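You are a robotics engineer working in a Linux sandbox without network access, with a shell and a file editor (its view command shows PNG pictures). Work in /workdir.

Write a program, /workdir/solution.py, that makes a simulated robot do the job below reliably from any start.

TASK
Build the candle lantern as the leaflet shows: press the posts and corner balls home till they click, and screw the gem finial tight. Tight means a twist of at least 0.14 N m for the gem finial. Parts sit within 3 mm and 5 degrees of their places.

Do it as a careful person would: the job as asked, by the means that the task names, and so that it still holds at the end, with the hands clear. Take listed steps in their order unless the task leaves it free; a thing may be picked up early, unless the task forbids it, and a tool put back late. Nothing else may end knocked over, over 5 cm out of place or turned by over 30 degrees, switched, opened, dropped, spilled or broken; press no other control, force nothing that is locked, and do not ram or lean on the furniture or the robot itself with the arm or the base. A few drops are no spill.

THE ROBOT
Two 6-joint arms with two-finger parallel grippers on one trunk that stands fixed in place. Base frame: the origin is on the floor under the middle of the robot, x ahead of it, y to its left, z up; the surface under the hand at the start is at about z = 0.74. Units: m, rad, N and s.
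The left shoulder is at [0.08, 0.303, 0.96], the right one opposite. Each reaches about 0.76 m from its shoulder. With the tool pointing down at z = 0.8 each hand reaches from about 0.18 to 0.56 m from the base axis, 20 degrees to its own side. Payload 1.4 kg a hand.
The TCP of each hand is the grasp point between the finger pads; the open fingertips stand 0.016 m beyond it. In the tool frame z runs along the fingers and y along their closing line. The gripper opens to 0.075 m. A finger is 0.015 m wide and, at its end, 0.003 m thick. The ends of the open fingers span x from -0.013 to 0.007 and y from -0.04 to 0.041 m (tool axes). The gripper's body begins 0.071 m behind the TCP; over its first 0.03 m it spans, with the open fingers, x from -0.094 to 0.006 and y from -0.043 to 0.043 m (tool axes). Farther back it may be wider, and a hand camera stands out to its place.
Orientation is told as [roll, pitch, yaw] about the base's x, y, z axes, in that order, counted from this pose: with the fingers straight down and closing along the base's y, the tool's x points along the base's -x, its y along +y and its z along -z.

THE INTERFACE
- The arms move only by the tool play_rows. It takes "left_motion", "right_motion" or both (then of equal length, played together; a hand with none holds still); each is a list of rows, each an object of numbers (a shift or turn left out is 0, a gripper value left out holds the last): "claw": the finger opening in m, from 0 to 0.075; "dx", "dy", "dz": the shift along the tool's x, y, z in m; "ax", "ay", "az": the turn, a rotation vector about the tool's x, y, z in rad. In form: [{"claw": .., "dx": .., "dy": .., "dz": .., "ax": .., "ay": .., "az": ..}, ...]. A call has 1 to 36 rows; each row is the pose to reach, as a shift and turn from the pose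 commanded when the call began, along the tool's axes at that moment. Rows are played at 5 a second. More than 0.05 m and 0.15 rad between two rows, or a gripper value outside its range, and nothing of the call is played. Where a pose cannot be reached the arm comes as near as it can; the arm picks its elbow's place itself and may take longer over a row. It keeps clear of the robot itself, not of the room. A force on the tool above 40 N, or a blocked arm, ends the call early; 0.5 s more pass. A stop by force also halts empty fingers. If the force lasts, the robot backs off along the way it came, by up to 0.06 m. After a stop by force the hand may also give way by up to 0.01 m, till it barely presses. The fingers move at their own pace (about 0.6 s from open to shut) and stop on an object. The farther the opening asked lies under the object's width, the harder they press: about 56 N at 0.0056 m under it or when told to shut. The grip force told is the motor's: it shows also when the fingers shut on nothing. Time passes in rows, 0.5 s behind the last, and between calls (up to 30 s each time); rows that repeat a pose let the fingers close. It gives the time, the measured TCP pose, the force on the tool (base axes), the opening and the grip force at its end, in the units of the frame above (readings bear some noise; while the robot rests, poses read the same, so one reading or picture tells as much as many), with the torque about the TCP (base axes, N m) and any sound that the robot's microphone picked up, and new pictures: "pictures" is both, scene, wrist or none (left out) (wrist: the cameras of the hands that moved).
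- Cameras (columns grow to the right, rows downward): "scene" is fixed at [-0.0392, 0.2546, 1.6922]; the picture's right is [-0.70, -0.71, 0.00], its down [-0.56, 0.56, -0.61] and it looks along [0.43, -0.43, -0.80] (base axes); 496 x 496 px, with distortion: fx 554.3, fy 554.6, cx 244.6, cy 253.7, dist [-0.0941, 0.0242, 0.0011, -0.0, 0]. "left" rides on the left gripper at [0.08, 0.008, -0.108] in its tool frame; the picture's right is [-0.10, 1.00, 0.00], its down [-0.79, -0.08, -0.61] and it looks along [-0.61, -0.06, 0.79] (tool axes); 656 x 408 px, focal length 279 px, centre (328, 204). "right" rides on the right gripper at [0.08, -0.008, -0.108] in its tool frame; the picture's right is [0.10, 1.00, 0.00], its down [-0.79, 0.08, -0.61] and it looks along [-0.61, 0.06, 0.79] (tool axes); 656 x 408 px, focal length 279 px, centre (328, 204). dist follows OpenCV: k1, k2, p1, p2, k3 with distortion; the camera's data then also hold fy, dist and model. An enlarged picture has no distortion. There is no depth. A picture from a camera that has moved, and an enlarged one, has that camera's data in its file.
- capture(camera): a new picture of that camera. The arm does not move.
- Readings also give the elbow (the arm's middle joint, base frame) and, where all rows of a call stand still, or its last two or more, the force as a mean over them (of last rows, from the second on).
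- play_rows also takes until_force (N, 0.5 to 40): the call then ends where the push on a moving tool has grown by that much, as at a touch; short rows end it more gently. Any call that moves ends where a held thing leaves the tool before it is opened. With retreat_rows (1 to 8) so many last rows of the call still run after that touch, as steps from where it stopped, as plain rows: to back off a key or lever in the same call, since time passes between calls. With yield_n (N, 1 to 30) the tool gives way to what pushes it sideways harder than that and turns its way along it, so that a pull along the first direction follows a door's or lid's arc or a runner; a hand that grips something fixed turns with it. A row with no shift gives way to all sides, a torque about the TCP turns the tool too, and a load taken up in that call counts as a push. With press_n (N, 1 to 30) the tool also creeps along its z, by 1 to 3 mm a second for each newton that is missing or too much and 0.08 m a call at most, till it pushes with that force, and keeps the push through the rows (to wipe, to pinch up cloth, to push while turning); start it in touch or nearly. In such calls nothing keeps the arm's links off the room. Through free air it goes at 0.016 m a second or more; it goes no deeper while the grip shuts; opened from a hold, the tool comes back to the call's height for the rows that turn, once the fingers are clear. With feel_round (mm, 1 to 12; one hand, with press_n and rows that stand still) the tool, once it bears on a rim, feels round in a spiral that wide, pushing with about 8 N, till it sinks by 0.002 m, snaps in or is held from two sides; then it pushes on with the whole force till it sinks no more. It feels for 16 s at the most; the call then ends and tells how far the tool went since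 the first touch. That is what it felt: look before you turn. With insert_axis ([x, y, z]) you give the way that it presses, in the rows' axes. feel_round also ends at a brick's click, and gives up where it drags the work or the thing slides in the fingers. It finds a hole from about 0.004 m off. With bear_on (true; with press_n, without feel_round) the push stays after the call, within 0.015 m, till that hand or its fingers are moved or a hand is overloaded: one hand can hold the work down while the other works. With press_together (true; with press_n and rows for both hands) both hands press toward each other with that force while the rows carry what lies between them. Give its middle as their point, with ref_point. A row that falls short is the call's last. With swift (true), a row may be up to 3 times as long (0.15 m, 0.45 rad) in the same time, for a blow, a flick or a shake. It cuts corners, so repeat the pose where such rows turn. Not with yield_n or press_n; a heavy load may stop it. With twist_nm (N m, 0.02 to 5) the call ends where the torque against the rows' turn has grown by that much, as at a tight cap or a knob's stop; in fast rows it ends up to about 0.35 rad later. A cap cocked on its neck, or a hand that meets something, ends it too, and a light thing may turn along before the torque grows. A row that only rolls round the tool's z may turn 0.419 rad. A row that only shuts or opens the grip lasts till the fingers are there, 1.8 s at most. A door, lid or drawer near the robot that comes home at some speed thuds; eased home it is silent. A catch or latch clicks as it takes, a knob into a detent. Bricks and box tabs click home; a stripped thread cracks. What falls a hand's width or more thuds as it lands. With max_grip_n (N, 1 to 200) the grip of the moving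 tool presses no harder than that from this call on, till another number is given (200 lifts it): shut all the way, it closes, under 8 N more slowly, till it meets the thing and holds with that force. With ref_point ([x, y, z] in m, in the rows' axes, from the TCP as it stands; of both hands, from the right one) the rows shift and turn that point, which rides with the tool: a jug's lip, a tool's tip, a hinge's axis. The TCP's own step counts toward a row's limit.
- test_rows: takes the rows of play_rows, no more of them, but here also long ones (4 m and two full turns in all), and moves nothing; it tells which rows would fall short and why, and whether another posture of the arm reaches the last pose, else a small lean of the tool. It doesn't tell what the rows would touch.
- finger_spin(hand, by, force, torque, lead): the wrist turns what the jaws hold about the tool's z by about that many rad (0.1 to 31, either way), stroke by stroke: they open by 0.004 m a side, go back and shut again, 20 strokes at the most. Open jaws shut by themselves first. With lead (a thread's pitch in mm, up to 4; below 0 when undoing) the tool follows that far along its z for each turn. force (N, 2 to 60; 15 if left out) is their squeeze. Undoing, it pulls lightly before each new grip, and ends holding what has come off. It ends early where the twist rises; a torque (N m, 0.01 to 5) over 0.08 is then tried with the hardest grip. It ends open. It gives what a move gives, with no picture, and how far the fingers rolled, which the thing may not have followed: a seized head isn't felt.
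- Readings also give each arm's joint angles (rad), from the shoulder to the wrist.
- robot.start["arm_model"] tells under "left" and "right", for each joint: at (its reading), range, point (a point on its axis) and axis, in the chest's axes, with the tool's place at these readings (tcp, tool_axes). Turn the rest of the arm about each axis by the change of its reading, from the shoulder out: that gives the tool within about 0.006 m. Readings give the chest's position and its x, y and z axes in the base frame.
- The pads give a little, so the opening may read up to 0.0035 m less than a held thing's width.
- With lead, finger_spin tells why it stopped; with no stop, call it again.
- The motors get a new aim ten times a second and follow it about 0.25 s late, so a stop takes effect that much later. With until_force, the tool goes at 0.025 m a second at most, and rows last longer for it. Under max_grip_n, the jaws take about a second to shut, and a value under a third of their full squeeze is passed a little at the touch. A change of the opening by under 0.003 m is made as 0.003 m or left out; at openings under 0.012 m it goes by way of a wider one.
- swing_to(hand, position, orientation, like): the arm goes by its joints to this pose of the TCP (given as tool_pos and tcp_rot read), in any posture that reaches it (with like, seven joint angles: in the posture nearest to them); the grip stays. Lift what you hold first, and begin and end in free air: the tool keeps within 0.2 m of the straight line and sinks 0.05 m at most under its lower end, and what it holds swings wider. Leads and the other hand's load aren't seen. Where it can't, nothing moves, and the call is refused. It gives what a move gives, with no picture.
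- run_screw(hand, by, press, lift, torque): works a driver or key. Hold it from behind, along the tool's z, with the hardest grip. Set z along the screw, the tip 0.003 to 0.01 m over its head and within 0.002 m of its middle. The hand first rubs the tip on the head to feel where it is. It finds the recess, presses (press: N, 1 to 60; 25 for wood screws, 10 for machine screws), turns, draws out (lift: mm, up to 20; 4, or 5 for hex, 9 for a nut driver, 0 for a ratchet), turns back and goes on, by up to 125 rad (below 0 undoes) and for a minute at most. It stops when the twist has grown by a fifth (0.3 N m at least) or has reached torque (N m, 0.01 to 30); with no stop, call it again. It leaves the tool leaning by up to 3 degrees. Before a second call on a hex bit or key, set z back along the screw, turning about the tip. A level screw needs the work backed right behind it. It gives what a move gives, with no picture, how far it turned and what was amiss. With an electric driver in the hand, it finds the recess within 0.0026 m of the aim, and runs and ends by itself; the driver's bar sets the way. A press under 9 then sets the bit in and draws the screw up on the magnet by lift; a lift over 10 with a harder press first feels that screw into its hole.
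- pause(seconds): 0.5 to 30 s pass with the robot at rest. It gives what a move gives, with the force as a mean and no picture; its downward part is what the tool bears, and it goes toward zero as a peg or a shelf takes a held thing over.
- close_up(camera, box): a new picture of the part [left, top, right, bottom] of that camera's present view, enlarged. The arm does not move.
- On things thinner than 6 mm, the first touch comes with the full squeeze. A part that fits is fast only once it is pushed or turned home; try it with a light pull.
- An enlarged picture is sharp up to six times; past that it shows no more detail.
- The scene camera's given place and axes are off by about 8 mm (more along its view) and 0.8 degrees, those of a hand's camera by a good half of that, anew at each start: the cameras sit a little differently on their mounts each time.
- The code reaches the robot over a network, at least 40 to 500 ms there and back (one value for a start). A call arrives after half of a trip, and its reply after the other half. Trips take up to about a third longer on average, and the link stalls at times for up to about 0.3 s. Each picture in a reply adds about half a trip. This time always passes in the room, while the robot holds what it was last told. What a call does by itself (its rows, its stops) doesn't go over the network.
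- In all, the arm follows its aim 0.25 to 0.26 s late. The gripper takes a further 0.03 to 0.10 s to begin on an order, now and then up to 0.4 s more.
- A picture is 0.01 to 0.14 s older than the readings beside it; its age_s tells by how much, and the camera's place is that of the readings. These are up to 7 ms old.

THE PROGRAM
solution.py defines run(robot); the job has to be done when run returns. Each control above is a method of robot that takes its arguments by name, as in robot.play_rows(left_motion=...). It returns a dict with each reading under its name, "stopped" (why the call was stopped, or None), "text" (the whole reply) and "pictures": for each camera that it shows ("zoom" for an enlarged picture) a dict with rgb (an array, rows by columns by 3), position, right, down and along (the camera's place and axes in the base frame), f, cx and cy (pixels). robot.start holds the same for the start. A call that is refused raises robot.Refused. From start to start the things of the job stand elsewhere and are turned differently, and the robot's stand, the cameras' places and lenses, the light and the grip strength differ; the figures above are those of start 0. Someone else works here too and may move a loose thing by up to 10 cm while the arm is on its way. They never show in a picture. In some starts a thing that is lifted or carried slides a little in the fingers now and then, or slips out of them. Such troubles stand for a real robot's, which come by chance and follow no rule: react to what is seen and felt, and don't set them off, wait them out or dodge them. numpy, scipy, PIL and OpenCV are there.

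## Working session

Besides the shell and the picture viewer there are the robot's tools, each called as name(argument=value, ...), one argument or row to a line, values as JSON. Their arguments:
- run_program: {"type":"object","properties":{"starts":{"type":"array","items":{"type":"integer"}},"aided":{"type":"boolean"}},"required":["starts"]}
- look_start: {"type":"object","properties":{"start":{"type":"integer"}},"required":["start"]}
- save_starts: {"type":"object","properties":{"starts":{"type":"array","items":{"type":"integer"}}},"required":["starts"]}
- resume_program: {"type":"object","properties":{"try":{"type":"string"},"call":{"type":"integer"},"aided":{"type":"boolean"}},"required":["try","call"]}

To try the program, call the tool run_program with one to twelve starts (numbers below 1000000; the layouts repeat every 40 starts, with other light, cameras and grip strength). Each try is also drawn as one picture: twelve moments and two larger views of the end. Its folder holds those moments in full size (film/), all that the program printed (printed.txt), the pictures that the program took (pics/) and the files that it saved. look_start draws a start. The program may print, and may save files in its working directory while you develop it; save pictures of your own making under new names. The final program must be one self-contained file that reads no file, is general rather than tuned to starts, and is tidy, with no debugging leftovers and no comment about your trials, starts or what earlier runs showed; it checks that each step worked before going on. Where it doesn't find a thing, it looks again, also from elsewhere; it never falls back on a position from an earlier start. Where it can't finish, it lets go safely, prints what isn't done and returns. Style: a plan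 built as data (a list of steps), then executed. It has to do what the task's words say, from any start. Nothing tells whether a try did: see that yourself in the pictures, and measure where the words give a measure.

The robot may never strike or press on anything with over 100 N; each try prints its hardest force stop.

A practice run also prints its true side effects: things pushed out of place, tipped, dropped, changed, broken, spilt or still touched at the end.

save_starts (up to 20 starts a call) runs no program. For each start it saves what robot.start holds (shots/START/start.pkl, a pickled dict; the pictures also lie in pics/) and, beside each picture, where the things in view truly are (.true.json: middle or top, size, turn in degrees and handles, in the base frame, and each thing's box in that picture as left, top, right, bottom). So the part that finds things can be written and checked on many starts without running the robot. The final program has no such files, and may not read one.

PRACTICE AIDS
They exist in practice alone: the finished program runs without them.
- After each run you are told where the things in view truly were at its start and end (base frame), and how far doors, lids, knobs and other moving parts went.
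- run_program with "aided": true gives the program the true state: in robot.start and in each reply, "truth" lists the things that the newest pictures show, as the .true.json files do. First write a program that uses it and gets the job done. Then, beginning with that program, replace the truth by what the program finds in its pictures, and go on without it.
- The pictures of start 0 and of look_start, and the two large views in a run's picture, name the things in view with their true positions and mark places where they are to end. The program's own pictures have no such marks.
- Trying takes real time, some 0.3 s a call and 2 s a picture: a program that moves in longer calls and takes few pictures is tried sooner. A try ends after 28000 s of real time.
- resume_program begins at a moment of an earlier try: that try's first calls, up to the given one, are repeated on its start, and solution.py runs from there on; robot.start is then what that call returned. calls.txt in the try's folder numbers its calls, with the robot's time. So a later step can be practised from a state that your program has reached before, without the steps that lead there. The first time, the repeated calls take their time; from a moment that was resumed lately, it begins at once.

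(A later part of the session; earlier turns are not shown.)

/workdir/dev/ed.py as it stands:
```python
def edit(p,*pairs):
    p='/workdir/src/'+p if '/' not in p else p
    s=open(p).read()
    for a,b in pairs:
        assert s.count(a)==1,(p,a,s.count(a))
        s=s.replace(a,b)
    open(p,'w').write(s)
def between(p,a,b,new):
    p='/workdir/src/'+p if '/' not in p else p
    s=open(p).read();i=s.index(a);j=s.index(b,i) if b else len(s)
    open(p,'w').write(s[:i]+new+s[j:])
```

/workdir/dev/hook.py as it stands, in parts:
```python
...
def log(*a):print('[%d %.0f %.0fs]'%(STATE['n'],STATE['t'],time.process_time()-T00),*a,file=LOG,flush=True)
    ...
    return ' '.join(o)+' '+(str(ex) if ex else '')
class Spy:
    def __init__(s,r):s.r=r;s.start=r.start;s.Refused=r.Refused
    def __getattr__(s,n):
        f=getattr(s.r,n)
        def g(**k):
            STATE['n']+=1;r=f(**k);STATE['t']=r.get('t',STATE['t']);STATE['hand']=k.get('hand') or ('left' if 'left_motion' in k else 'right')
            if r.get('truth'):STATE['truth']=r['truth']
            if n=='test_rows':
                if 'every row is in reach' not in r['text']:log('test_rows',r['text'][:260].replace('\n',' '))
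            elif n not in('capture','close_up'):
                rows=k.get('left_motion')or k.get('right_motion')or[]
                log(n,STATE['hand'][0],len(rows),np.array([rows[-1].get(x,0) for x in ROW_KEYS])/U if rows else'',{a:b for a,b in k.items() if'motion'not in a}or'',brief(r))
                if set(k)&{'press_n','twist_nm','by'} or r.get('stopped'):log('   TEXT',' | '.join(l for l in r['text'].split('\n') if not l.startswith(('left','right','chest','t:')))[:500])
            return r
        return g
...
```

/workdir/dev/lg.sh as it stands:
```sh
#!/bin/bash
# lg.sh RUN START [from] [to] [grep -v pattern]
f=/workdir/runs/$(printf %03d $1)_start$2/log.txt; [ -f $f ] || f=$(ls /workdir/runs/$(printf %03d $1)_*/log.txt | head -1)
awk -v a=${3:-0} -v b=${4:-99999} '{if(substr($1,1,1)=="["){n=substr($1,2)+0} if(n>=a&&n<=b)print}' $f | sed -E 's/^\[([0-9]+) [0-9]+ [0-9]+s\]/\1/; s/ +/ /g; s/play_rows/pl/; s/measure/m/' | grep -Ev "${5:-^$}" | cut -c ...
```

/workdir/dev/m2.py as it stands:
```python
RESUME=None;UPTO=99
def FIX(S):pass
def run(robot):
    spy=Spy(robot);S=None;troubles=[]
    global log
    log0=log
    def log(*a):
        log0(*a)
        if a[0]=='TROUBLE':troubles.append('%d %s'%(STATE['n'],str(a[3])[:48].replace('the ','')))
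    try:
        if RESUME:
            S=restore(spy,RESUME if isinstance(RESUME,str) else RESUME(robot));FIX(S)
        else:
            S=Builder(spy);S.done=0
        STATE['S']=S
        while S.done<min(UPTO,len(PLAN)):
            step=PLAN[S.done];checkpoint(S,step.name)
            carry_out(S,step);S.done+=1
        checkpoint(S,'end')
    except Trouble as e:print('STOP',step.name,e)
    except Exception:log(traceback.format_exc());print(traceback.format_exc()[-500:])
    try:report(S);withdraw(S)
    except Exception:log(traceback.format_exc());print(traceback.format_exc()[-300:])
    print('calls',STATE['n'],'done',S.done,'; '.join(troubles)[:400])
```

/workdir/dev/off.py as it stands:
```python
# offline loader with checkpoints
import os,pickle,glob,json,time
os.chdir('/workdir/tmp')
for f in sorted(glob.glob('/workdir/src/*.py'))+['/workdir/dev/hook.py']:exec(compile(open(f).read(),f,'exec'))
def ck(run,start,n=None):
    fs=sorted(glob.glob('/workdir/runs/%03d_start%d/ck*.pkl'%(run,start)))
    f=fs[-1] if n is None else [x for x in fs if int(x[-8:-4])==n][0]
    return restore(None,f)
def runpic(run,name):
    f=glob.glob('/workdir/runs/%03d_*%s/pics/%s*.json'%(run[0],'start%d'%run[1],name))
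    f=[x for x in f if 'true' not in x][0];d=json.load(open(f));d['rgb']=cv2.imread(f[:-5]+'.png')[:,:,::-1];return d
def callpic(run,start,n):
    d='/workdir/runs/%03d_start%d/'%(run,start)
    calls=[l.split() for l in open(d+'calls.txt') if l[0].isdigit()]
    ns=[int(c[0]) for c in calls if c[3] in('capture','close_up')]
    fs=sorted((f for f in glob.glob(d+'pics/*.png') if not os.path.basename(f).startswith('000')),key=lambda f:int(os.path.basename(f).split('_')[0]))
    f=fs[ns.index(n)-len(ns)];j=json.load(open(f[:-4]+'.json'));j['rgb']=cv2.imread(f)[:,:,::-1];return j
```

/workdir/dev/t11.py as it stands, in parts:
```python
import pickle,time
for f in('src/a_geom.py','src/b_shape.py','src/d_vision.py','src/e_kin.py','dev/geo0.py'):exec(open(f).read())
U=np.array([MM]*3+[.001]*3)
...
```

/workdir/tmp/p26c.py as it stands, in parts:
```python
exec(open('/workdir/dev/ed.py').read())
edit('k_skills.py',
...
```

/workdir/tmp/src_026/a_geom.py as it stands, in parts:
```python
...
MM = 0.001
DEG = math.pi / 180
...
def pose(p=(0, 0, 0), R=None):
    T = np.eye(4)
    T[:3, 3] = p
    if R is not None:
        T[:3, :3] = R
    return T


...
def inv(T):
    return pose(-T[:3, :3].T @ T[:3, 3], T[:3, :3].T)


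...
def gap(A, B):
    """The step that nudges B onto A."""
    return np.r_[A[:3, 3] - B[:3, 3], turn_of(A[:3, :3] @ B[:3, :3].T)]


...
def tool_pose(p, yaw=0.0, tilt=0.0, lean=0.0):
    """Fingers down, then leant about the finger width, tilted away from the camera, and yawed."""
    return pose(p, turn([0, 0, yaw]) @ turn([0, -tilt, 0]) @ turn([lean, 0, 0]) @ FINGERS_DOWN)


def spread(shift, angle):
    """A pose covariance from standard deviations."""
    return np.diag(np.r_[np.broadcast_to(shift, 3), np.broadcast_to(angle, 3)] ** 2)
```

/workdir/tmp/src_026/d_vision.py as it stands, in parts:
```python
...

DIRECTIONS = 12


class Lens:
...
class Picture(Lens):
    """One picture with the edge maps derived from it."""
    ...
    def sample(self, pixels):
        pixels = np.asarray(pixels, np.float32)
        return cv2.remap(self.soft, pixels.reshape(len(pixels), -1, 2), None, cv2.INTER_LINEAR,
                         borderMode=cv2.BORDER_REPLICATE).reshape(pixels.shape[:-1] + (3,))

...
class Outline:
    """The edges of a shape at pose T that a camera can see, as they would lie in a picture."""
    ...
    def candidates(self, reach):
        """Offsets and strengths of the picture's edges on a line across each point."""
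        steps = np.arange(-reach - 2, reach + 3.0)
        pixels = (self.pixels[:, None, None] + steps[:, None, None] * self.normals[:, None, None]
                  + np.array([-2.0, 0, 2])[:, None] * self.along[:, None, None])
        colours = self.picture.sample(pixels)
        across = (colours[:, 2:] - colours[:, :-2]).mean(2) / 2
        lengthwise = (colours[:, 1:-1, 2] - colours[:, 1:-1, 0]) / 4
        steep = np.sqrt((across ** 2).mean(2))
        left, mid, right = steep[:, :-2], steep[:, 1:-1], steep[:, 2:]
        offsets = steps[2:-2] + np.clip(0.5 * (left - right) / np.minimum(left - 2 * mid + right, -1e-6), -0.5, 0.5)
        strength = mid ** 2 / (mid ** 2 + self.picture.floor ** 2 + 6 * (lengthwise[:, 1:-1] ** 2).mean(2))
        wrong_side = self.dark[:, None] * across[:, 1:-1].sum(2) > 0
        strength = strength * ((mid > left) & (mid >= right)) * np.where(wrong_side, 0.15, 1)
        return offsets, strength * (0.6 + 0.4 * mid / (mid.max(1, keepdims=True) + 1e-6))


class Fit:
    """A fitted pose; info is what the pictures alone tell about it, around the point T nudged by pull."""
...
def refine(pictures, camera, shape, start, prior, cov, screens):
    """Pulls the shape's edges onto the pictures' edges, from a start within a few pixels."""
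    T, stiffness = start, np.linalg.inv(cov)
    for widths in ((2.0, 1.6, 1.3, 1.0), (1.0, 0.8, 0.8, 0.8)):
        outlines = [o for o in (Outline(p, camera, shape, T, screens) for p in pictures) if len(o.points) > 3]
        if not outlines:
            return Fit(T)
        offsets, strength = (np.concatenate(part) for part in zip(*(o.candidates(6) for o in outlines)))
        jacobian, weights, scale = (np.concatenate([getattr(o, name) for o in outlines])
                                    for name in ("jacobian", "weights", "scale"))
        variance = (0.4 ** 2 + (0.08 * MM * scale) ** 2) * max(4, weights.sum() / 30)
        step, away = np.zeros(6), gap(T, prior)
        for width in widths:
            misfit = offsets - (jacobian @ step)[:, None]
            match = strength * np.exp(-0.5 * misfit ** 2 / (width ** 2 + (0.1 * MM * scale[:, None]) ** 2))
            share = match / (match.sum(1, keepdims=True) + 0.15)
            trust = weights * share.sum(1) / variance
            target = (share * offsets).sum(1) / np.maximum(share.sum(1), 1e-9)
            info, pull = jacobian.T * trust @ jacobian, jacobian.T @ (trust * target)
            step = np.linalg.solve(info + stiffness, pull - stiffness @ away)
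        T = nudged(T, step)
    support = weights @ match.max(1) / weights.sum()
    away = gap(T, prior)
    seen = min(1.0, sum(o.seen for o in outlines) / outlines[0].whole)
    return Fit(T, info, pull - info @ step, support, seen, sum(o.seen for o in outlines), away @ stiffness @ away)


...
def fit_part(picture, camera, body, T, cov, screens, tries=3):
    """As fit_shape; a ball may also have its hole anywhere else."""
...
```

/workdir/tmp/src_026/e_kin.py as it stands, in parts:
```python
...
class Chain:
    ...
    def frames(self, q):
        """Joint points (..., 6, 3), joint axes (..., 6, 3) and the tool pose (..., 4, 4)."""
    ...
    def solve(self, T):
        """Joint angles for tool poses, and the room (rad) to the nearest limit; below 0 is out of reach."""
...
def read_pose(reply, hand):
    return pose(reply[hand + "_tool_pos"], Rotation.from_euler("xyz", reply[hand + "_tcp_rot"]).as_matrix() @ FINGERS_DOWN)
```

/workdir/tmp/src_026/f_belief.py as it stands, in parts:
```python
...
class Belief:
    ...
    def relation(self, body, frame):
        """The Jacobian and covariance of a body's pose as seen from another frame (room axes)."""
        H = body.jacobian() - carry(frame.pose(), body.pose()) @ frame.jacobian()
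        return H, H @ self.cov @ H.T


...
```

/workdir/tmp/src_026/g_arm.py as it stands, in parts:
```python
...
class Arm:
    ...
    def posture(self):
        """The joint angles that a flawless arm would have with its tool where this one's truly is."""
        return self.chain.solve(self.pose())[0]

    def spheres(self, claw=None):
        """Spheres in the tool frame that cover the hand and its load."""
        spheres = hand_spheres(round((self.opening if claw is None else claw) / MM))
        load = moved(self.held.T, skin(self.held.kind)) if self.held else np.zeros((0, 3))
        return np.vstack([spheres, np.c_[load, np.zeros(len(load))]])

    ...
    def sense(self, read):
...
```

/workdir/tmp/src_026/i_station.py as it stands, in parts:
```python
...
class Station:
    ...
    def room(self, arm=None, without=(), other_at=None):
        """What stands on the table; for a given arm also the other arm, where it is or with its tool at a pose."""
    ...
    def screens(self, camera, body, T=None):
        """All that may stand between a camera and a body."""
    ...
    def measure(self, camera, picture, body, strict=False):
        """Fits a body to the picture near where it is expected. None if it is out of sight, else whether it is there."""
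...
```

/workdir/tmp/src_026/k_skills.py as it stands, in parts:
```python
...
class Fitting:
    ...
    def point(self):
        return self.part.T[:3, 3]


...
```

```bash
cd /workdir; python - <<'E'
import re
s=open('dev/hook.py').read()
s=s.replace("            STATE['n']+=1;r=f(**k)","            if STATE['n']>STATE.get('cap',2600):raise Cap()\n            STATE['n']+=1;r=f(**k)")
s=s.replace("class Spy:","class Cap(BaseException):pass\nclass Spy:")
open('dev/hook.py','w').write(s)
s=open('dev/m2.py').read()
s=s.replace("    except Exception:log(traceback.format_exc());print(traceback.format_exc()[-500:])","    except Cap:print('CAP',step.name)\n    except Exception:log(traceback.format_exc());print(traceback.format_exc()[-500:])\n    STATE['cap']=STATE['n']+200")
s=s.replace("    except Exception:log(traceback.format_exc());print(traceback.format_exc()[-300:])","    except (Exception,Cap):log(traceback.format_exc());print(traceback.format_exc()[-300:])")
open('dev/m2.py','w').write(s)
E
W=150 dev/lg.sh 26 10 150 260 ' pl ' | head -70; cat dev/ov.py; ls runs/026_start10/o | sed -n 60,130p | tr '\n' ' '
```

```text
150 m r cup True sup 0.93 seen 0.49 surp 1 moved [-0.6 0.3 -0.1 0.1 0.1 0. ] z3.8
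150 ALIGN [ 0.68 0.18 7.86 -0.21 -0.14 -0.02]
151 DOWN [-0.65 0.2 11.91 -0.21 -0.04 0.26]
152 DOWN [-1.07 0.69 0.42 -0.07 -0.11 0.28]
153 m r candle True sup 0.65 seen 0.44 surp 2 moved [ 0.6 -0.3 -0.1 -0.2 -0.6 0.1] z3.0
154 m r cup True sup 0.82 seen 0.38 surp 1 moved [-0.4 0.7 0.1 0.1 0. 0.1] z3.5
154 IN [ 0.08 0.07 0.58 -0.44 -0.81 0.23]
157 m r cup True sup 0.88 seen 0.49 surp 1 moved [-1.5 -0.1 -0.5 -0. 0.2 0. ] z4.2
158 m r candle True sup 0.54 seen 0.70 surp 0 moved [-0.2 0.2 -0.3 0.2 0.2 -0. ] z4.2
158 SEATED [np.True_] [-0.23 0.21 -0.27 0.2 0.14 0. ]
158 CHECKPOINT far left post
159 FETCH post 1 right cost 0.6 tilt 0 [-0. -2. 86.]
161 m r rack True sup 0.59 seen 0.59 surp 2 moved [ 0. -0. 0.6 -0. 0.1 0. ] z1.7
162 m r post 1 True sup 0.86 seen 0.72 surp 2 moved [ 0.5 0.6 -0.4 0.2 -0.3 -0. ] z4.2
163 m r right True sup 0.78 seen 1.00 surp 0 moved [-0. -0. 0. 0. -0. -0.] z2.5
165 m r post 1 True sup 0.86 seen 0.71 surp 0 moved [-0. -0.1 -0.1 -0. 0. -0. ] z3.8
166 m r right True sup 0.78 seen 1.00 surp 0 moved [-0. -0. 0. 0. -0. -0.] z2.5
170 m r post 1 True sup 0.80 seen 0.54 surp 0 moved [-0.2 0.1 0.3 -0. 0.1 -0. ] z2.9
171 m r post 1 True sup 0.81 seen 0.54 surp 0 moved [ 0. -0. 0. -0. 0. 0.] z2.9
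171 PLACE costs [ 0.25 0.25 1000000. ]
174 m r post 1 True sup 0.74 seen 0.54 surp 0 moved [ 0. -0. -0. -0. -0. -0.] z2.9
175 m r plinth True sup 0.67 seen 0.40 surp 2 moved [ 0.5 -0.2 -1.1 -0.1 -0. -0.2] z2.4
175 ALIGN [-2.56 2.91 20.18 0.27 0.42 1.1 ]
178 m r post 1 True sup 0.74 seen 0.54 surp 0 moved [-0. -0. -0. -0. 0. -0.] z2.9
179 m r plinth True sup 0.64 seen 0.39 surp 1 moved [-0. -0.4 -0.6 -0.1 0. 0. ] z2.3
179 ALIGN [-0.12 -0.2 7.62 0.01 -0.11 -0.54]
180 DOWN [ 0.07 0.11 1.69 0.18 -0.13 -0.17]
181 PUSHED 18 [-0.36 -0.16 0.84 0.21 -0.02 -0.05] True
182 m r post 1 True sup 0.73 seen 0.50 surp 0 moved [ 0.1 -0. -0. -0. -0. -0. ] z2.9
183 m r plinth True sup 0.63 seen 0.37 surp 1 moved [ 0.4 -0.3 -0.3 -0.1 -0. -0. ] z2.1
183 IN [-0.36 0.14 1.17 0.2 -0.1 -0.04]
186 m r plinth True sup 0.69 seen 0.38 surp 1 moved [-0.2 -0.4 -0.6 -0.1 0.1 -0. ] z2.7
187 m r post 1 True sup 0.71 seen 0.71 surp 0 moved [-0.2 0. 0.3 0.2 -0.2 -0. ] z4.0
187 SEATED [np.True_] [-0.13 -0.03 0.07 0.22 -0.23 -0.04]
187 CHECKPOINT far right post
188 FETCH post 2 right cost 0.7 tilt 12 [-0. -3.62 85.41]
190 m r rack True sup 0.59 seen 0.62 surp 3 moved [-2.3 -1.5 -0.1 -0.2 0.3 0.1] z1.6
191 m r post 2 True sup 0.88 seen 0.78 surp 1 moved [ 0. 0.4 0.4 0.2 -0.2 -0.3] z3.4
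192 m r right True sup 0.76 seen 1.00 surp 0 moved [ 0. 0. -0. 0. -0. 0.] z2.5
195 m r post 2 True sup 0.88 seen 0.69 surp 0 moved [-0.2 -0. 0.1 -0. 0. 0.1] z3.1
196 m r right True sup 0.76 seen 1.00 surp 0 moved [ 0. 0. -0. 0. -0. 0.] z2.5
200 m r post 2 True sup 0.83 seen 0.56 surp 0 moved [ 0.1 -0.1 0.5 -0.2 -0.1 0.2] z2.4
201 m r post 2 True sup 0.82 seen 0.56 surp 0 moved [-0. -0. 0. -0. 0. 0.1] z2.4
201 PLACE costs [ 0.31 0.31 1000000.11]
204 m r post 2 True sup 0.79 seen 0.56 surp 15 moved [-0.8 -1.5 -1.4 -0.6 0.4 -0. ] z2.4
205 m r plinth False sup 0.37 seen 0.70 surp -1 moved [ 0. 0. 0. 0. -0. 0.] z2.4
207 TROUBLE far right post : the plinth is not where it should be
211 m l rack True sup 0.67 seen 0.41 surp 3 moved [-0.5 -1.4 1.8 -0.2 0. -0.1] z1.0
211 m l tray True sup 0.66 seen 0.35 surp 10 moved [ 1.9 1.6 -4. 0.2 -0. 0.1] z1.0
212 m l plinth True sup 0.58 seen 0.69 surp 1 moved [-0.8 -0. -0. 0.1 0.1 0. ] z2.2
212 FRONT 157.72795723455985 191.42810759761886
213 m r post 2 True sup 0.83 seen 0.56 surp 1 moved [ 0.1 -0.1 -0.6 -0.1 -0.1 -0. ] z2.4
213 PLACE costs [ 0.33 3.27 1000000.12]
217 m r post 2 True sup 0.71 seen 0.56 surp 0 moved [ 0.1 -0. -0.3 0. -0. 0. ] z2.4
218 m r plinth True sup 0.57 seen 0.25 surp 2 moved [-1.4 0.6 -0.7 0.1 0.1 0.3] z2.0
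218 ALIGN [ 2.27 -3.09 16.93 0.01 0.14 -0.84]
222 m r post 2 True sup 0.71 seen 0.56 surp 0 moved [ 0.1 -0. -0.1 -0. -0. -0. ] z2.4
223 m r plinth True sup 0.67 seen 0.26 surp 8 moved [-2.4 -1. 0.5 -0.1 0.2 0. ] z1.9
223 ALIGN [ 1.94 1.62 9.14 -0.09 -0.27 0.02]
226 m r post 2 True sup 0.78 seen 0.56 surp 0 moved [ 0.1 -0. -0.1 -0. 0. -0. ] z2.4
227 m r plinth True sup 0.67 seen 0.26 surp 4 moved [-0.2 -0.8 0.7 -0. -0. -0. ] z1.9
227 ALIGN [ 0.74 1.6 4.91 0.15 -0.14 0.01]
231 m r post 2 True sup 0.76 seen 0.56 surp 0 moved [ 0. -0. -0.1 -0. 0. -0. ] z2.4
232 m r plinth True sup 0.67 seen 0.26 surp 2 moved [-0.6 -0.4 0.5 -0. 0.1 -0. ] z1.9
232 ALIGN [ 0.91 0.03 4.91 -0.03 -0.09 -0.16]
234 DOWN [-1.42 -1.17 9.63 -0.04 0.18 -0.07]
235 m r post 2 True sup 0.65 seen 0.56 surp 0 moved [ 0.1 -0. -0. -0. -0. -0. ] z2.4
236 m r plinth True sup 0.72 seen 0.25 surp 2 moved [-0.5 -0.3 0.4 -0. 0. -0. ] z1.8
238 m r post 2 True sup 0.80 seen 0.56 surp 0 moved [ 0. -0. -0. -0. 0. -0.] z2.4
239 m r plinth True sup 0.66 seen 0.27 surp 1 moved [-0.2 0.2 0.6 0. -0. 0.1] z1.9
import sys,glob,cv2,numpy as np
# ov.py RUN cols scale prefixes...
run=glob.glob('/workdir/runs/%03d_*%s'%(int(sys.argv[1].split(':')[0]),'start'+sys.argv[1].split(':')[1] if ':' in sys.argv[1] else ''))[0];cols=int(sys.argv[2]);z=float(sys.argv[3]);ims=[]
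for a in sys.argv[4:]:
    n,_,name=a.partition('_')
    fs=sorted(glob.glob(f'{run}/o/{int(n):04d}_{name}*.jpg')) if n.isdigit() else sorted(glob.glob(f'{run}/{a}'))
    ims+=[cv2.resize(cv2.imread(f),None,fx=z,fy=z,interpolation=cv2.INTER_AREA) for f in fs]
h=max(i.shape[0] for i in ims);w=max(i.shape[1] for i in ims);ims=[cv2.copyMakeBorder(i,0,h-i.shape[0],0,w-i.shape[1],0) for i in ims]
while len(ims)%cols:ims.append(ims[0]*0)
cv2.imwrite('/workdir/tmp/a.png',np.vstack([np.hstack(ims[i:i+cols]) for i in range(0,len(ims),cols)]))
0105_candle.jpg 0106_cup.jpg 0109_candle.jpg 0110_cup.jpg 0113_cup.jpg 0114_candle.jpg 0117_plinth.jpg 0117_rack.jpg 0117_tray.jpg 0118_candle.jpg 0119_candle.jpg 0120_candle.jpg 0121_candle.jpg 0122_candle.jpg 0125_plinth.jpg 0125_rack.jpg 0126_candle.jpg 0130_plinth.jpg 0130_rack.jpg 0130_tray.jpg 0131_candle.jpg 0134_candle.jpg 0135_right.jpg 0137_candle.jpg 0138_right.jpg 0142_candle.jpg 0143_candle.jpg 0146_candle.jpg 0147_cup.jpg 0149_candle.jpg 0150_cup.jpg 0153_candle.jpg 0154_cup.jpg 0157_cup.jpg 0158_candle.jpg 0161_rack.jpg 0162_post1.jpg 0163_right.jpg 0165_post1.jpg 0166_right.jpg 0170_post1.jpg 0171_post1.jpg 0174_post1.jpg 0175_plinth.jpg 0178_post1.jpg 0179_plinth.jpg 0182_post1.jpg 0183_plinth.jpg 0186_plinth.jpg 0187_post1.jpg 0190_rack.jpg 0191_post2.jpg 0192_right.jpg 0195_post2.jpg 0196_right.jpg 0200_post2.jpg 0201_post2.jpg 0204_post2.jpg 0205_plinth.jpg 0211_rack.jpg 0211_tray.jpg 0212_plinth.jpg 0213_post2.jpg 0217_post2.jpg 0218_plinth.jpg 0222_post2.jpg 0223_plinth.jpg 0226_post2.jpg 0227_plinth.jpg 0231_post2.jpg 0232_plinth.jpg 
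```

```bash
cd /workdir; python dev/ov.py 26:10 2 1 205_plinth 114_candle 218_plinth 766; W=150 dev/lg.sh 26 10 735 800 ' pl ' | head -50
```

```text
735 m r pane 3 True sup 0.62 seen 0.45 surp 1 moved [-0.3 0.3 0.5 0.1 0.1 -0. ] z2.5
737 DOWN [-0.03 -0.27 20.36 0.21 -0.08 -0.16]
738 m l pane 3 None sup 0.76 seen 0.11 surp -1 moved [ 0. 0. 0. 0. 0. -0.] z1.7
739 m l pane 3 True sup 0.79 seen 0.14 surp 0 moved [ 0.2 1.6 -0. 1.2 -0.1 0.3] z1.7
740 m l plinth True sup 0.81 seen 0.12 surp 0 moved [ 0. -0.4 -0.3 -0. -0. -0. ] z2.1
741 m l post 3 True sup 0.71 seen 0.70 surp 1 moved [-0. -0.2 0.1 -0. -0. -0. ] z2.7
742 m l post 4 None sup 0.90 seen 0.05 surp -1 moved [0. 0. 0. 0. 0. 0.] z3.0
743 m r plinth None sup 0.88 seen 0.06 surp -1 moved [ 0. -0. 0. -0. -0. -0.] z2.1
744 m r post 3 None sup 0.71 seen 0.11 surp -1 moved [ 0. -0. 0. -0. -0. -0.] z2.8
745 m r post 4 True sup 0.81 seen 0.26 surp 0 moved [ 0. -0.1 -0.1 -0. -0. -0. ] z2.1
746 m r pane 3 True sup 0.66 seen 0.20 surp 0 moved [-0.9 -0.9 -0.4 -0.8 0.6 0. ] z2.4
747 DOWN [-0.55 -0.42 0.43 0.16 0.1 -0.1 ]
748 m l pane 3 None sup 0.79 seen 0.05 surp -1 moved [ 0. 0. 0. 0. -0. 0.] z1.7
749 m l pane 3 None sup 0.87 seen 0.02 surp -1 moved [ 0. -0. 0. 0. 0. 0.] z1.7
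750 m l plinth True sup 0.90 seen 0.17 surp 4 moved [-1.5 -0.2 0.8 -0. 0.1 -0.1] z2.0
751 m l post 3 True sup 0.71 seen 0.69 surp 22 moved [ 0.8 -0.3 -0.8 0. -0.1 -0.2] z2.3
752 m l post 4 None sup 0.00 seen 0.00 surp -1 moved [ 0. 0. 0. -0. 0. 0.] z2.7
753 m r plinth None sup 0.89 seen 0.06 surp -1 moved [-0. 0. 0. 0. 0. 0.] z2.1
754 m r post 3 True sup 0.65 seen 0.12 surp 0 moved [ 0.2 -0.1 0.1 -0. -0. -0. ] z2.8
755 m r post 4 True sup 0.80 seen 0.30 surp 0 moved [ 0. -0.1 -0. -0. -0. -0. ] z2.1
756 m r pane 3 None sup 0.69 seen 0.06 surp -1 moved [ 0. 0. 0. -0. 0. 0.] z2.3
756 IN [0.47 0.68 0.2 0.07 0.1 0.34]
759 m l plinth True sup 0.71 seen 0.13 surp 2 moved [ 1.9 0.8 -0.4 0.1 -0.1 0.2] z2.3
760 m l pane 3 True sup 0.88 seen 0.28 surp 0 moved [ 0.3 -0.2 -0.1 0. 0.1 -0. ] z2.1
761 m r plinth None sup 0.88 seen 0.06 surp -1 moved [-0. -0. -0. -0. -0. -0.] z2.1
762 m r pane 3 True sup 0.94 seen 0.13 surp 0 moved [ 0.1 -0. -0. 0.3 -0.1 -0. ] z2.3
762 SEATED [np.True_, np.True_] [ 0.34 -0.15 -0.07 0.25 -0.01 -0.06]
762 CHECKPOINT top frame
764 FETCH frame right cost 1.6 tilt 0 [50.5 -2. 19. ]
766 m r frame True sup 0.50 seen 0.78 surp 6 moved [-14. 1.8 0.5 -0.1 0. -0.7] z1.7
767 m r right True sup 0.81 seen 1.00 surp 0 moved [-0. -0. 0. -0. 0. -0.] z2.5
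770 m r frame True sup 0.54 seen 0.82 surp 2 moved [-0.4 1.2 0.3 0.1 0. 0.1] z1.6
771 m r right True sup 0.75 seen 1.00 surp 0 moved [ 0. -0. 0. 0. 0. 0.] z2.5
778 m r frame True sup 0.56 seen 0.67 surp 0 moved [ 0.1 0.5 -0.6 -0. -0.3 -0.1] z1.5
779 m r frame True sup 0.54 seen 0.67 surp 1 moved [-0.1 -0. 0.1 -0. -0. 0.1] z1.5
779 PLACE costs [0.58 0.64 1.18]
782 m r frame False sup 0.35 seen 0.66 surp -1 moved [ 0. -0. -0. 0. 0. -0.] z1.6
783 m r frame False sup 0.38 seen 0.67 surp -1 moved [0. 0. 0. 0. 0. 0.] z1.6
784 m r plinth False sup 0.10 seen 0.19 surp -1 moved [-0. 0. -0. -0. -0. 0.] z2.2
785 m r post 1 True sup 0.50 seen 0.36 surp 3 moved [-1. -0. 0.1 -0. 0.2 0. ] z4.0
786 m r post 2 None sup 0.00 seen 0.00 surp -1 moved [-0. -0. 0. -0. -0. -0.] z4.1
787 m r post 3 None sup 0.02 seen 0.06 surp -1 moved [-0. 0. 0. -0. 0. -0.] z4.5
788 m r post 4 False sup 0.02 seen 0.37 surp -1 moved [-0. 0. -0. 0. 0. -0.] z4.5
790 TROUBLE top frame : the plinth is not where it should be
794 m l rack True sup 0.91 seen 0.44 surp 2 moved [ 1.4 0.2 1.4 -0.1 -0.1 -0. ] z1.0
794 m l tray True sup 0.72 seen 0.43 surp 2 moved [-0.7 -0.1 1.2 -0.1 -0. -0. ] z1.0
795 m l plinth None sup 0.86 seen 0.32 surp -1 moved [ 0. 0. 0. -0. 0. -0.] z2.3
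796 examine plinth sup 0.40 seen 0.89 col 0.80 [ 0.32 -0.11 0.75] tilt 0/0
797 examine plinth sup 0.26 seen 0.87 col 0.67 [ 0.32 -0.16 0.77] tilt 0/0
797 FRONT 157.15143651564094 192.00000000000006
```

View /workdir/tmp/a.png

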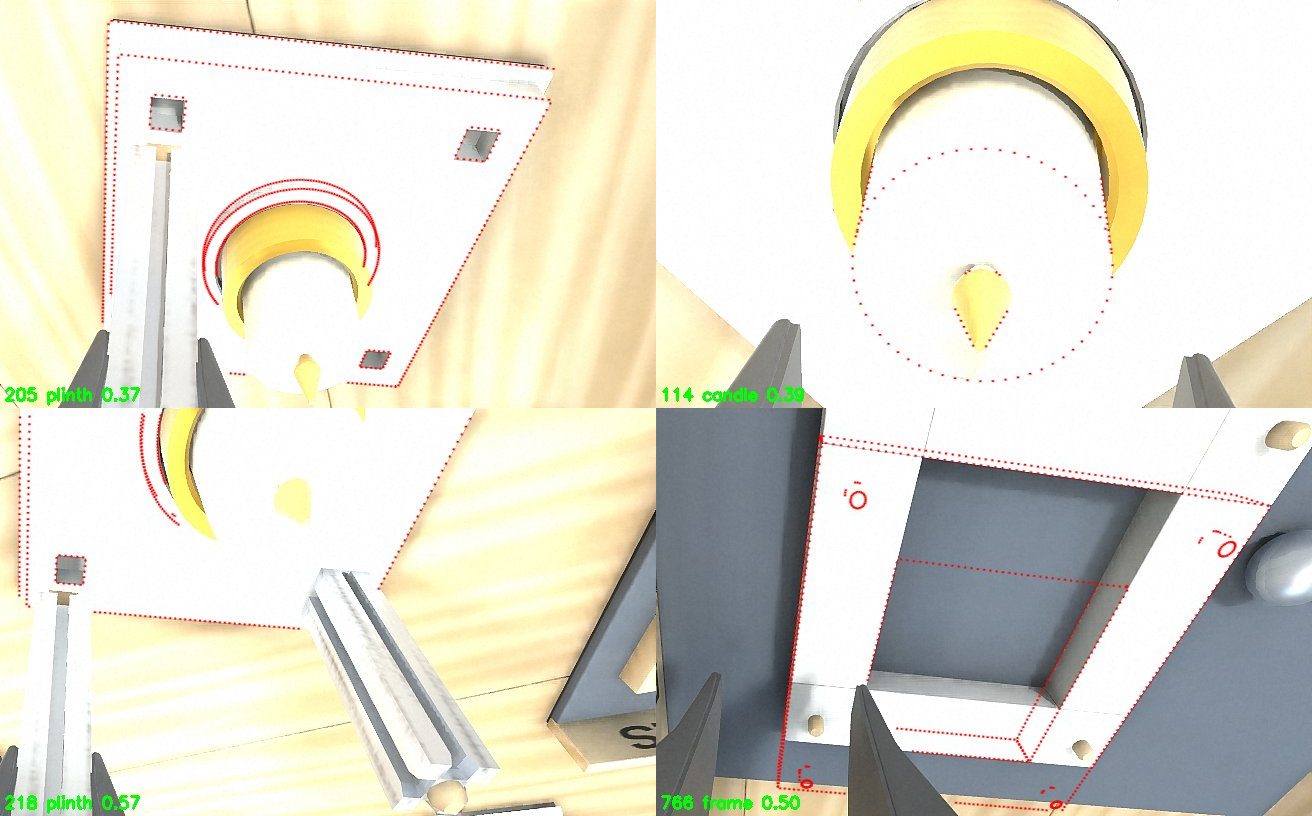

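```bash
cd /workdir; python - <<'E'
exec(open('/workdir/dev/ed.py').read())
edit('d_vision.py',
('''        """Offsets and strengths of the picture's edges on a line across each point."""''',
 '''        """Offsets and strengths of the picture's edges on a line across each point, and whether glare hides them."""'''),
('''        return offsets, strength * (0.6 + 0.4 * mid / (mid.max(1, keepdims=True) + 1e-6))''',
 '''        glare = colours[:, np.abs(steps) < 4].min((1, 2, 3)) > GLARE
        return offsets, strength * (0.6 + 0.4 * mid / (mid.max(1, keepdims=True) + 1e-6)), glare'''),
('DIRECTIONS = 12\n','DIRECTIONS = 12\nGLARE = 238\n'),
('offsets, strength = (np.concatenate','offsets, strength, glare = (np.concatenate'),
('''    support = weights @ match.max(1) / weights.sum()
    away = gap(T, prior)
    seen = min(1.0, sum(o.seen for o in outlines) / outlines[0].whole)
    return Fit(T, info, pull - info @ step, support, seen, sum(o.seen for o in outlines), away @ stiffness @ away)''',
'''    telling = weights * np.where(glare, 0.2, 1)
    length, away = sum(o.seen for o in outlines), gap(T, prior)
    return Fit(T, info, pull - info @ step, telling @ match.max(1) / telling.sum(), min(1.0, length / outlines[0].whole),
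               length * telling.sum() / weights.sum(), away @ stiffness @ away)'''))
E
cat > tmp/g1.py <<'E'
exec(open('/workdir/dev/off.py').read())
def log(*a):print('    ',*a)
SAVE=False
def tst(run,st,c,n,name,hand,opening=None,prep=None):
    S=ck(run,st,c);arm=S.arms[hand=='l'];pic=Picture(callpic(run,st,n),arm.camera.level)
    arm.sense(pic.read_pose@inv(arm.camera.mount))
    if opening:arm.opening=opening
    if prep:prep(S,arm)
    b=S.bodies[name];print(n,name,'sd',np.sqrt(np.diag(S.belief.relation(b,arm.camera)[1]))/U)
    S.measure(arm.camera,pic,b);return S,arm,pic,b
if __name__=='__main__':
    tst(26,10,187,205,'plinth','r',.018)
    S,arm,pic,b=tst(26,10,762,766,'frame','r',.04)
    for d in(-27,27):
      for ax in(X,Y):
        f=fit_part(pic,arm.camera.pose(),b,S.fit.T@pose(ax*d*MM),spread(3*MM,DEG),S.screens(arm.camera,b));print(d,ax,f.support,f.seen,f.T[:3,3])
E
python tmp/g1.py; grep -n frame runs/026_start10/log.txt | head -4; grep -A25 -i "truly" runs/026_start10/*.txt | grep -i frame | head; ls runs/026_start10 | head -40
```

```text
205 plinth sd [2.21 1.62 1.06 0.21 0.31 0.34]
       measure r plinth True sup 0.45 seen 0.72 surp 4 moved [-2.3 -1.9 -1.1 -0.1  0.2 -0.3] z2.4
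766 frame sd [1.68 1.75 1.9  0.26 0.37 0.31]
       measure r frame True sup 0.58 seen 0.78 surp 6 moved [-14.2   2.6   1.3   0.1   0.2  -0.8] z1.7
-27 [1. 0. 0.] 0.4559434285173293 0.7070674068573513 [ 0.37 -0.32  0.75]
-27 [0. 1. 0.] 0.9223768657066403 0.6796468431021194 [ 0.4  -0.35  0.75]
27 [1. 0. 0.] 0.3804714071575544 0.7923738323010723 [ 0.42 -0.32  0.75]
27 [0. 1. 0.] 0.352011918714642 0.634670761977916 [ 0.4  -0.3   0.75]
11:[10 14 6s]   examine frame sup 0.93 seen 0.89 col 0.97 [ 0.41 -0.33  0.76] tilt 0/0
898:[762 968 216s] CHECKPOINT top frame
900:[764 977 216s] FETCH frame right cost 1.6 tilt 0 [50.5 -2.  19. ]
902:[766 980 217s]   measure r frame True sup 0.50 seen 0.78 surp 6 moved [-14.    1.8   0.5  -0.1   0.   -0.7] z1.7
calls.txt
ck0004.pkl
ck0049.pkl
ck0086.pkl
ck0158.pkl
ck0187.pkl
ck0350.pkl
ck0393.pkl
ck0425.pkl
ck0506.pkl
ck0592.pkl
ck0679.pkl
ck0762.pkl
film
film.png
log.txt
o
pics
printed.txt
solution.py
```

```bash
cd /workdir; cat > tmp/g2.py <<'E'
__name__='x';exec(open('/workdir/tmp/g1.py').read())
S,arm,pic,b=tst(26,10,187,205,'plinth','r',.018)
o=Outline(pic,arm.camera.pose(),b.shape,b.pose(),S.screens(arm.camera,b))
off,st,gl=o.candidates(6);m=(st*np.exp(-.5*off**2/.7)).max(1)
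steps=np.arange(-3,4.);c=pic.sample(o.pixels[:,None]+steps[:,None]*o.normals[:,None])
fr=(c>248).mean((1,2));mn=c.min((1,2));print(pic.floor)
for lo,hi in((0,.3),(.3,.5),(.5,.7),(.7,.85),(.85,.95),(.95,1.1)):
    k=(fr>=lo)&(fr<hi);print(lo,o.weights[k].sum().round(),(m[k]@o.weights[k]/max(1e-9,o.weights[k].sum())).round(2))
for lo,hi in((0,150),(150,200),(200,220),(220,230),(230,238),(238,245),(245,256)):
    k=(mn>=lo)&(mn<hi);print(lo,o.weights[k].sum().round(),(m[k]@o.weights[k]/max(1e-9,o.weights[k].sum())).round(2))
E
python tmp/g2.py
```

```text
205 plinth sd [2.21 1.62 1.06 0.21 0.31 0.34]
       measure r plinth True sup 0.45 seen 0.72 surp 4 moved [-2.3 -1.9 -1.1 -0.1  0.2 -0.3] z2.4
1.5477306842803955
0 88.0 0.38
0.3 63.0 0.58
0.5 36.0 0.32
0.7 20.0 0.43
0.85 12.0 0.34
0.95 73.0 0.02
0 84.0 0.35
150 91.0 0.51
200 10.0 0.64
220 2.0 0.54
230 16.0 0.3
238 8.0 0.39
245 81.0 0.04
```

```bash
cd /workdir; W=200 dev/lg.sh 26 6 378 392 ' m ' | head -30; W=200 dev/lg.sh 26 9 944 952 ' m '; W=170 dev/lg.sh 26 6 60 80 ' pl ' | head -20;  W=170 dev/lg.sh 26 14 108 160 ' pl | m [rl] (right|left)' | head -60
```

```text
378 IN [ 3.74 0.82 -2.16 -0.27 -0.84 -0.14]
379 pl r 2 [0. 0. 0. 0. 0. 0.] F[-0. -1. 2.] T[-0.02 0.09 -0.02] w10.2 
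380 pl r 7 [ -6.47 2.69 -54.57 -0.11 0.04 -0. ] F[-2. 0. -3.] T[ 0. -0.03 0. ] w10.2 
384 SEATED [np.True_, np.True_] [-2.55 -0.12 -1.4 -0.07 0.2 -0.02]
384 CHECKPOINT left lattice pane
385 pl l 35 [ 202.78 -640.61 -57.42 89.71 65.78 -181.44] F[-0. -7. 1.] T[-0.02 0.01 -0.04] w14.1 
385 TROUBLE left lattice pane : the left arm did not arrive (None)
386 pl l 32 [ 177.58 -630.8 -6.65 85.93 59.46 -179.82] F[-0. 0. -1.] T[-0.03 -0.06 0.03] w14.1 
386 TROUBLE left lattice pane : the left arm did not arrive (None)
387 pl l 33 [ 177.2 -630.78 -6.97 85.93 59.4 -179.78] F[-1. 1. -0.] T[ 0.01 -0.01 -0.02] w14.1 
387 TROUBLE left lattice pane : the left arm did not arrive (None)
388 pl l 33 [ 177.54 -630.7 -5.82 86.04 59.29 -179.66] F[-0. 1. -1.] T[ 0.01 -0.01 0.02] w14.1 
388 TROUBLE left lattice pane : the left arm did not arrive (None)
389 pl l 33 [ 177.47 -630.73 -5.76 86.04 59.29 -179.66] F[ 0. -1. -1.] T[ 0.05 -0.01 -0.02] w14.1 
390 FETCH pane 1 right cost 2.0 tilt 24 [ 9.73 0. 80.67]
391 pl r 10 [-241.65 -77.2 39.16 4.62 -11.43 10.37] F[-3. -2. -0.] T[-0.1 -0.03 -0.02] w16.0 
944 pl r 2 [0. 0. 0. 0. 0. 0.] F[0. 0. 0.] T[ 0. 0. -0.02] w26.9 
945 pl r 6 [ 16.24 -0.59 -30.86 -0.05 0.11 0.1 ] F[ 3. -0. -2.] T[ 0.02 0.01 -0.04] w26.9 
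947 PLACE costs [1000017.49 1000017.5 1000017.5 ]
947 REGRASP direct 1000017.5 down 1000022.8 over 11.5 [-0.41 -0.01 0.91]
949 pl r 25 [ 103.63 456.51 -306.29 -34.15 -98.99 -112.84] F[-0. -0. -2.] T[-0.03 -0.03 -0.03] w26.9 
949 TROUBLE gem finial on its stud : the right arm did not arrive (None)
950 PLACE costs [1000017.49 1000017.5 1000017.5 ]
950 REGRASP direct 1000017.5 down 1000022.8 over 11.5 [-0.41 -0.01 0.91]
952 pl r 26 [ 42.29 397.76 -306.99 -85.6 -48.53 -44.27] F[1. 0. 3.] T[-0.03 0.05 -0.06] w26.9 
61 m r plinth None sup 0.00 seen 0.00 surp -1 moved [ 0. 0. 0. -0. -0. -0.] z1.0
61 m r rack None sup 0.00 seen 0.00 surp -1 moved [-0. 0. 0. 0. 0. -0.] z1.0
61 m r tray True sup 0.83 seen 0.45 surp 2 moved [ 1. 0.4 0.9 -0.3 -0.1 0.4] z1.0
62 examine cup sup 0.96 seen 0.89 col 0.97 [ 0.35 -0.38 0.76] tilt 0/0
62 FRONT 261.99229478304477 196.3280221731381
62 WORK PLACE [-0.07 -0.01 0. ] cost 20.1, staying 78.7
63 FETCH plinth right cost 0.4 tilt 0 [-0.52 1.93 37. ]
65 m r plinth False sup 0.05 seen 0.72 surp -1 moved [-0. 0. 0. -0. -0. -0.] z1.6
66 m r right True sup 0.81 seen 0.91 surp 1 moved [ 0.2 -0.3 -0.7 -0. -0.1 0. ] z2.5
67 TROUBLE plinth within reach : the plinth is not where it should be
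70 m r rack True sup 0.73 seen 0.41 surp 2 moved [ 1.2 2.3 3.7 0.5 -0.2 0.1] z1.0
70 m r tray True sup 0.89 seen 0.16 surp 2 moved [-2.3 0.8 0.2 0. -0.1 -0.1] z1.0
71 m r plinth False sup 0.07 seen 0.88 surp -1 moved [ 0. -0. 0. 0. 0. 0.] z2.5
72 examine plinth sup 0.74 seen 0.74 col 0.83 [ 0.35 -0.2 0.75] tilt 0/0
72 FRONT 258.1454333261669 200.00000000000006
72 WORK PLACE [0. 0. 0.] cost 13.1, staying 13.1
72 CHECKPOINT cup in the ring
73 FETCH cup right cost 2.2 tilt 0 [-1.93 0.52 23. ]
75 m r cup True sup 0.91 seen 0.89 surp 4 moved [ 3.4 -3.1 -1. -0.1 -0.4 1.5] z3.8
76 m r right True sup 0.77 seen 0.94 surp 0 moved [ 0.1 -0. -0.1 0. -0. -0. ] z2.5
108 m l plinth True sup 0.58 seen 0.68 surp 0 moved [ 0. 0. -0. 0.1 -0. -0. ] z1.4
108 IN [-0.45 -0.06 0.06 -0.09 -0.15 0.18]
111 m l plinth True sup 0.58 seen 0.76 surp 1 moved [-1. -1.2 -0.2 -0.2 -0.1 -0. ] z1.6
111 CHECKPOINT cup in the ring
112 FETCH cup left cost 21.4 tilt 25 [-5.83 -1.56 20.07]
114 m l cup False sup 0.09 seen 0.76 surp -1 moved [ 0. 0. -0. 0. 0. -0.] z4.4
116 TROUBLE cup in the ring : the cup is not where it should be
119 m l plinth True sup 0.60 seen 0.44 surp 1 moved [ 1. -1.9 0.3 -0. -0.1 -0.1] z1.0
119 m l rack True sup 0.76 seen 0.41 surp 2 moved [-0.9 0.3 0. 0.1 0.1 -0.1] z1.0
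119 m l tray True sup 0.52 seen 0.18 surp 19 moved [-14.4 -20.5 0.3 0. -0. 0.1] z1.0
120 m l cup False sup 0.09 seen 0.90 surp -1 moved [ 0. 0. 0. 0. -0. -0.] z4.5
120 FRONT 281.5078756505606 191.44125109041343
123 m l plinth True sup 0.66 seen 0.43 surp 1 moved [ 0.4 0.6 -1.1 0.1 0.1 0.2] z1.0
123 m l rack True sup 0.68 seen 0.44 surp 0 moved [-0.1 0.4 0.3 0.1 0. -0. ] z1.0
123 m l tray False sup 0.25 seen 0.51 surp -1 moved [ 0. 0. 0. -0. 0. 0.] z1.0
124 m l cup False sup 0.09 seen 0.74 surp -1 moved [0. 0. 0. 0. 0. 0.] z4.5
124 FRONT 281.5078756505606 191.80451534302367
127 m l plinth None sup 0.00 seen 0.00 surp -1 moved [ 0. 0. -0. 0. -0. -0.] z1.0
127 m l rack True sup 0.79 seen 0.35 surp 2 moved [ 0. -1.7 -0.6 -0.1 0.2 -0.1] z1.0
127 m l tray False sup 0.17 seen 0.56 surp -1 moved [-0. 0. -0. -0. 0. 0.] z1.0
128 m l cup False sup 0.13 seen 0.67 surp -1 moved [ 0. -0. -0. 0. 0. 0.] z4.5
128 FRONT 281.5078756505606 192.3135807634238
131 m l plinth True sup 0.65 seen 0.69 surp 1 moved [-1.1 0.2 -1. 0. 0.1 0.1] z1.0
131 m l rack True sup 0.69 seen 0.53 surp 1 moved [-0.1 0.6 0.5 0. -0. 0. ] z1.0
131 m l tray True sup 0.61 seen 0.20 surp 8 moved [-7.7 -1.1 0.1 -0. 0.2 0.2] z1.0
132 m l cup False sup 0.09 seen 0.84 surp -1 moved [ 0. 0. 0. -0. -0. 0.] z4.5
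132 FRONT 281.5078756505606 192.01879675682082
136 m r plinth True sup 0.62 seen 0.46 surp 0 moved [-0.9 0. -0.8 -0. 0.2 0. ] z1.0
136 m r rack None sup 0.48 seen 0.03 surp -1 moved [ 0. 0. -0. -0. -0. 0.] z1.0
136 m r tray None sup 0.00 seen 0.00 surp -1 moved [-0. -0. -0. 0. -0. -0.] z1.0
137 examine cup sup 0.91 seen 0.89 col 0.97 [0.38 0. 0.76] tilt 0/0
137 FRONT 281.5078756505606 192.021142105671
139 FETCH cup left cost 2.1 tilt 0 [ 1.41 1.41 23. ]
141 m l cup True sup 0.78 seen 0.82 surp 13 moved [-0.9 -5.7 6.1 -0.6 -0.2 -0.4] z3.9
144 m l cup True sup 0.83 seen 0.89 surp 1 moved [ 0.2 -0.3 0.7 -0.1 0. 3.7] z3.6
150 m l cup True sup 0.79 seen 0.78 surp 1 moved [ 0.6 0.6 1. 0.2 -0.3 -0. ] z3.3
151 m l cup True sup 0.80 seen 0.78 surp 0 moved [ 0.1 0.1 0.1 -0. 0. -0. ] z3.3
151 PLACE costs [1000000. 1000000. 1000000.]
151 REGRASP direct 1000000.0 down 6.8 over 15.6 [-0.01 -0. -1. ]
154 m l cup True sup 0.82 seen 0.78 surp 0 moved [ 0. 0.1 0.1 0.1 -0. 0. ] z3.3
160 m l cup True sup 0.80 seen 0.89 surp 0 moved [-0.7 0.2 -0.7 -0.1 -0.1 -0. ] z3.7
```

```bash
cd /workdir; sed -n '385,392p' runs/026_start6/calls.txt | cut -c1-300; grep -E "^\[(38[4-9]|390) " runs/026_start6/log.txt | cut -c1-60; grep -E "^(94[89]|95[0-2]) " runs/026_start9/calls.txt | cut -c1-300; cat > tmp/g3.py <<'E'
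exec(open('/workdir/dev/off.py').read())
S=ck(26,6,384);l=S.arms[1];print(l.q,l.pose()[:3,3],S.arms[0].q,S.arms[0].pose()[:3,3]);print(l.chain.low,l.chain.high)
T=tool_pose((0.23,0.54,1.0),0.9)
path=S.room(l).path(l.chain,l.posture(),l.chain.solve(T)[0],l.spheres(),S.rng);print(np.array(path))
for q in np.linspace(l.q,path[0],12):
    pts,ax,T=l.chain.frames(q);print(q,T[:3,3],pts[2],pts[3],l.chain.solve(T)[1].round(2))
E
python tmp/g3.py
```

```text
385 511.3 s play_rows
386 512.8 s play_rows
387 514.4 s play_rows
388 516.1 s play_rows
389 524.2 s play_rows
390 524.4 s test_rows
391 527.3 s play_rows
392 527.5 s capture
[384 506 126s]   measure l mirror True sup 0.78 seen 0.36 su
[384 506 126s] SEATED [np.True_, np.True_] [-2.55 -0.12 -1.4
[384 506 126s] CHECKPOINT left lattice pane
[385 511 126s] play_rows l 35 [ 202.78 -640.61  -57.42   89.
[385 511 126s] TROUBLE left lattice pane : the left arm did 
[386 513 127s] play_rows l 32 [ 177.58 -630.8    -6.65   85.
[386 513 127s] TROUBLE left lattice pane : the left arm did 
[387 514 128s] play_rows l 33 [ 177.2  -630.78   -6.97   85.
[387 514 128s] TROUBLE left lattice pane : the left arm did 
[388 516 128s] play_rows l 33 [ 177.54 -630.7    -5.82   86.
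[388 516 128s] TROUBLE left lattice pane : the left arm did 
[389 524 129s] play_rows l 33 [ 177.47 -630.73   -5.76   86.
[390 524 129s] FETCH pane 1 right cost 2.0 tilt 24 [ 9.73  0
948 1487.2 s test_rows
949 1488.5 s play_rows
950 1489.0 s close_up
951 1490.7 s test_rows
952 1497.0 s play_rows
[-1.55  0.68  1.27  1.03 -1.    1.41] [ 0.23 -0.16  1.  ] [ 0.29  0.4   1.7   1.09 -0.21 -1.51] [ 0.41 -0.21  0.89]
[-2.5  -1.54  0.24 -1.54 -1.54 -2.06] [2.5  2.06 3.05 1.54 1.54 2.06]
[[-1.56  0.69  1.    1.24 -1.02  1.41]
 [ 0.95  0.26  1.46  1.43 -0.    0.05]]
[-1.55  0.68  1.27  1.03 -1.    1.41] [ 0.23 -0.15  1.  ] [0.06 0.11 1.16] [ 0.07 -0.14  1.13] 0.38
[-1.55  0.68  1.24  1.05 -1.    1.41] [ 0.23 -0.15  1.01] [0.06 0.11 1.16] [ 0.07 -0.14  1.14] 0.37
[-1.55  0.68  1.22  1.07 -1.    1.41] [ 0.23 -0.15  1.02] [0.06 0.11 1.16] [ 0.07 -0.14  1.14] 0.35
[-1.55  0.68  1.19  1.09 -1.    1.41] [ 0.23 -0.15  1.02] [0.06 0.11 1.16] [ 0.07 -0.14  1.15] 0.34
[-1.55  0.68  1.17  1.11 -1.01  1.41] [ 0.23 -0.15  1.03] [0.06 0.11 1.16] [ 0.07 -0.14  1.15] 0.32
[-1.55  0.68  1.15  1.13 -1.01  1.41] [ 0.23 -0.15  1.03] [0.06 0.11 1.16] [ 0.07 -0.14  1.16] 0.31
[-1.56  0.68  1.12  1.14 -1.01  1.41] [ 0.23 -0.15  1.04] [0.06 0.11 1.16] [ 0.07 -0.14  1.17] 0.29
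[-1.56  0.69  1.1   1.16 -1.01  1.41] [ 0.23 -0.15  1.05] [0.06 0.11 1.16] [ 0.07 -0.14  1.17] 0.28
[-1.56  0.69  1.08  1.18 -1.02  1.41] [ 0.23 -0.15  1.05] [0.06 0.11 1.16] [ 0.07 -0.14  1.18] 0.26
[-1.56  0.69  1.05  1.2  -1.02  1.41] [ 0.23 -0.15  1.06] [0.06 0.11 1.16] [ 0.06 -0.14  1.18] 0.25
[-1.56  0.69  1.03  1.22 -1.02  1.41] [ 0.23 -0.16  1.07] [0.06 0.11 1.16] [ 0.06 -0.14  1.19] 0.24
[-1.56  0.69  1.    1.24 -1.02  1.41] [ 0.23 -0.16  1.07] [0.06 0.11 1.16] [ 0.06 -0.14  1.19] 0.22
```

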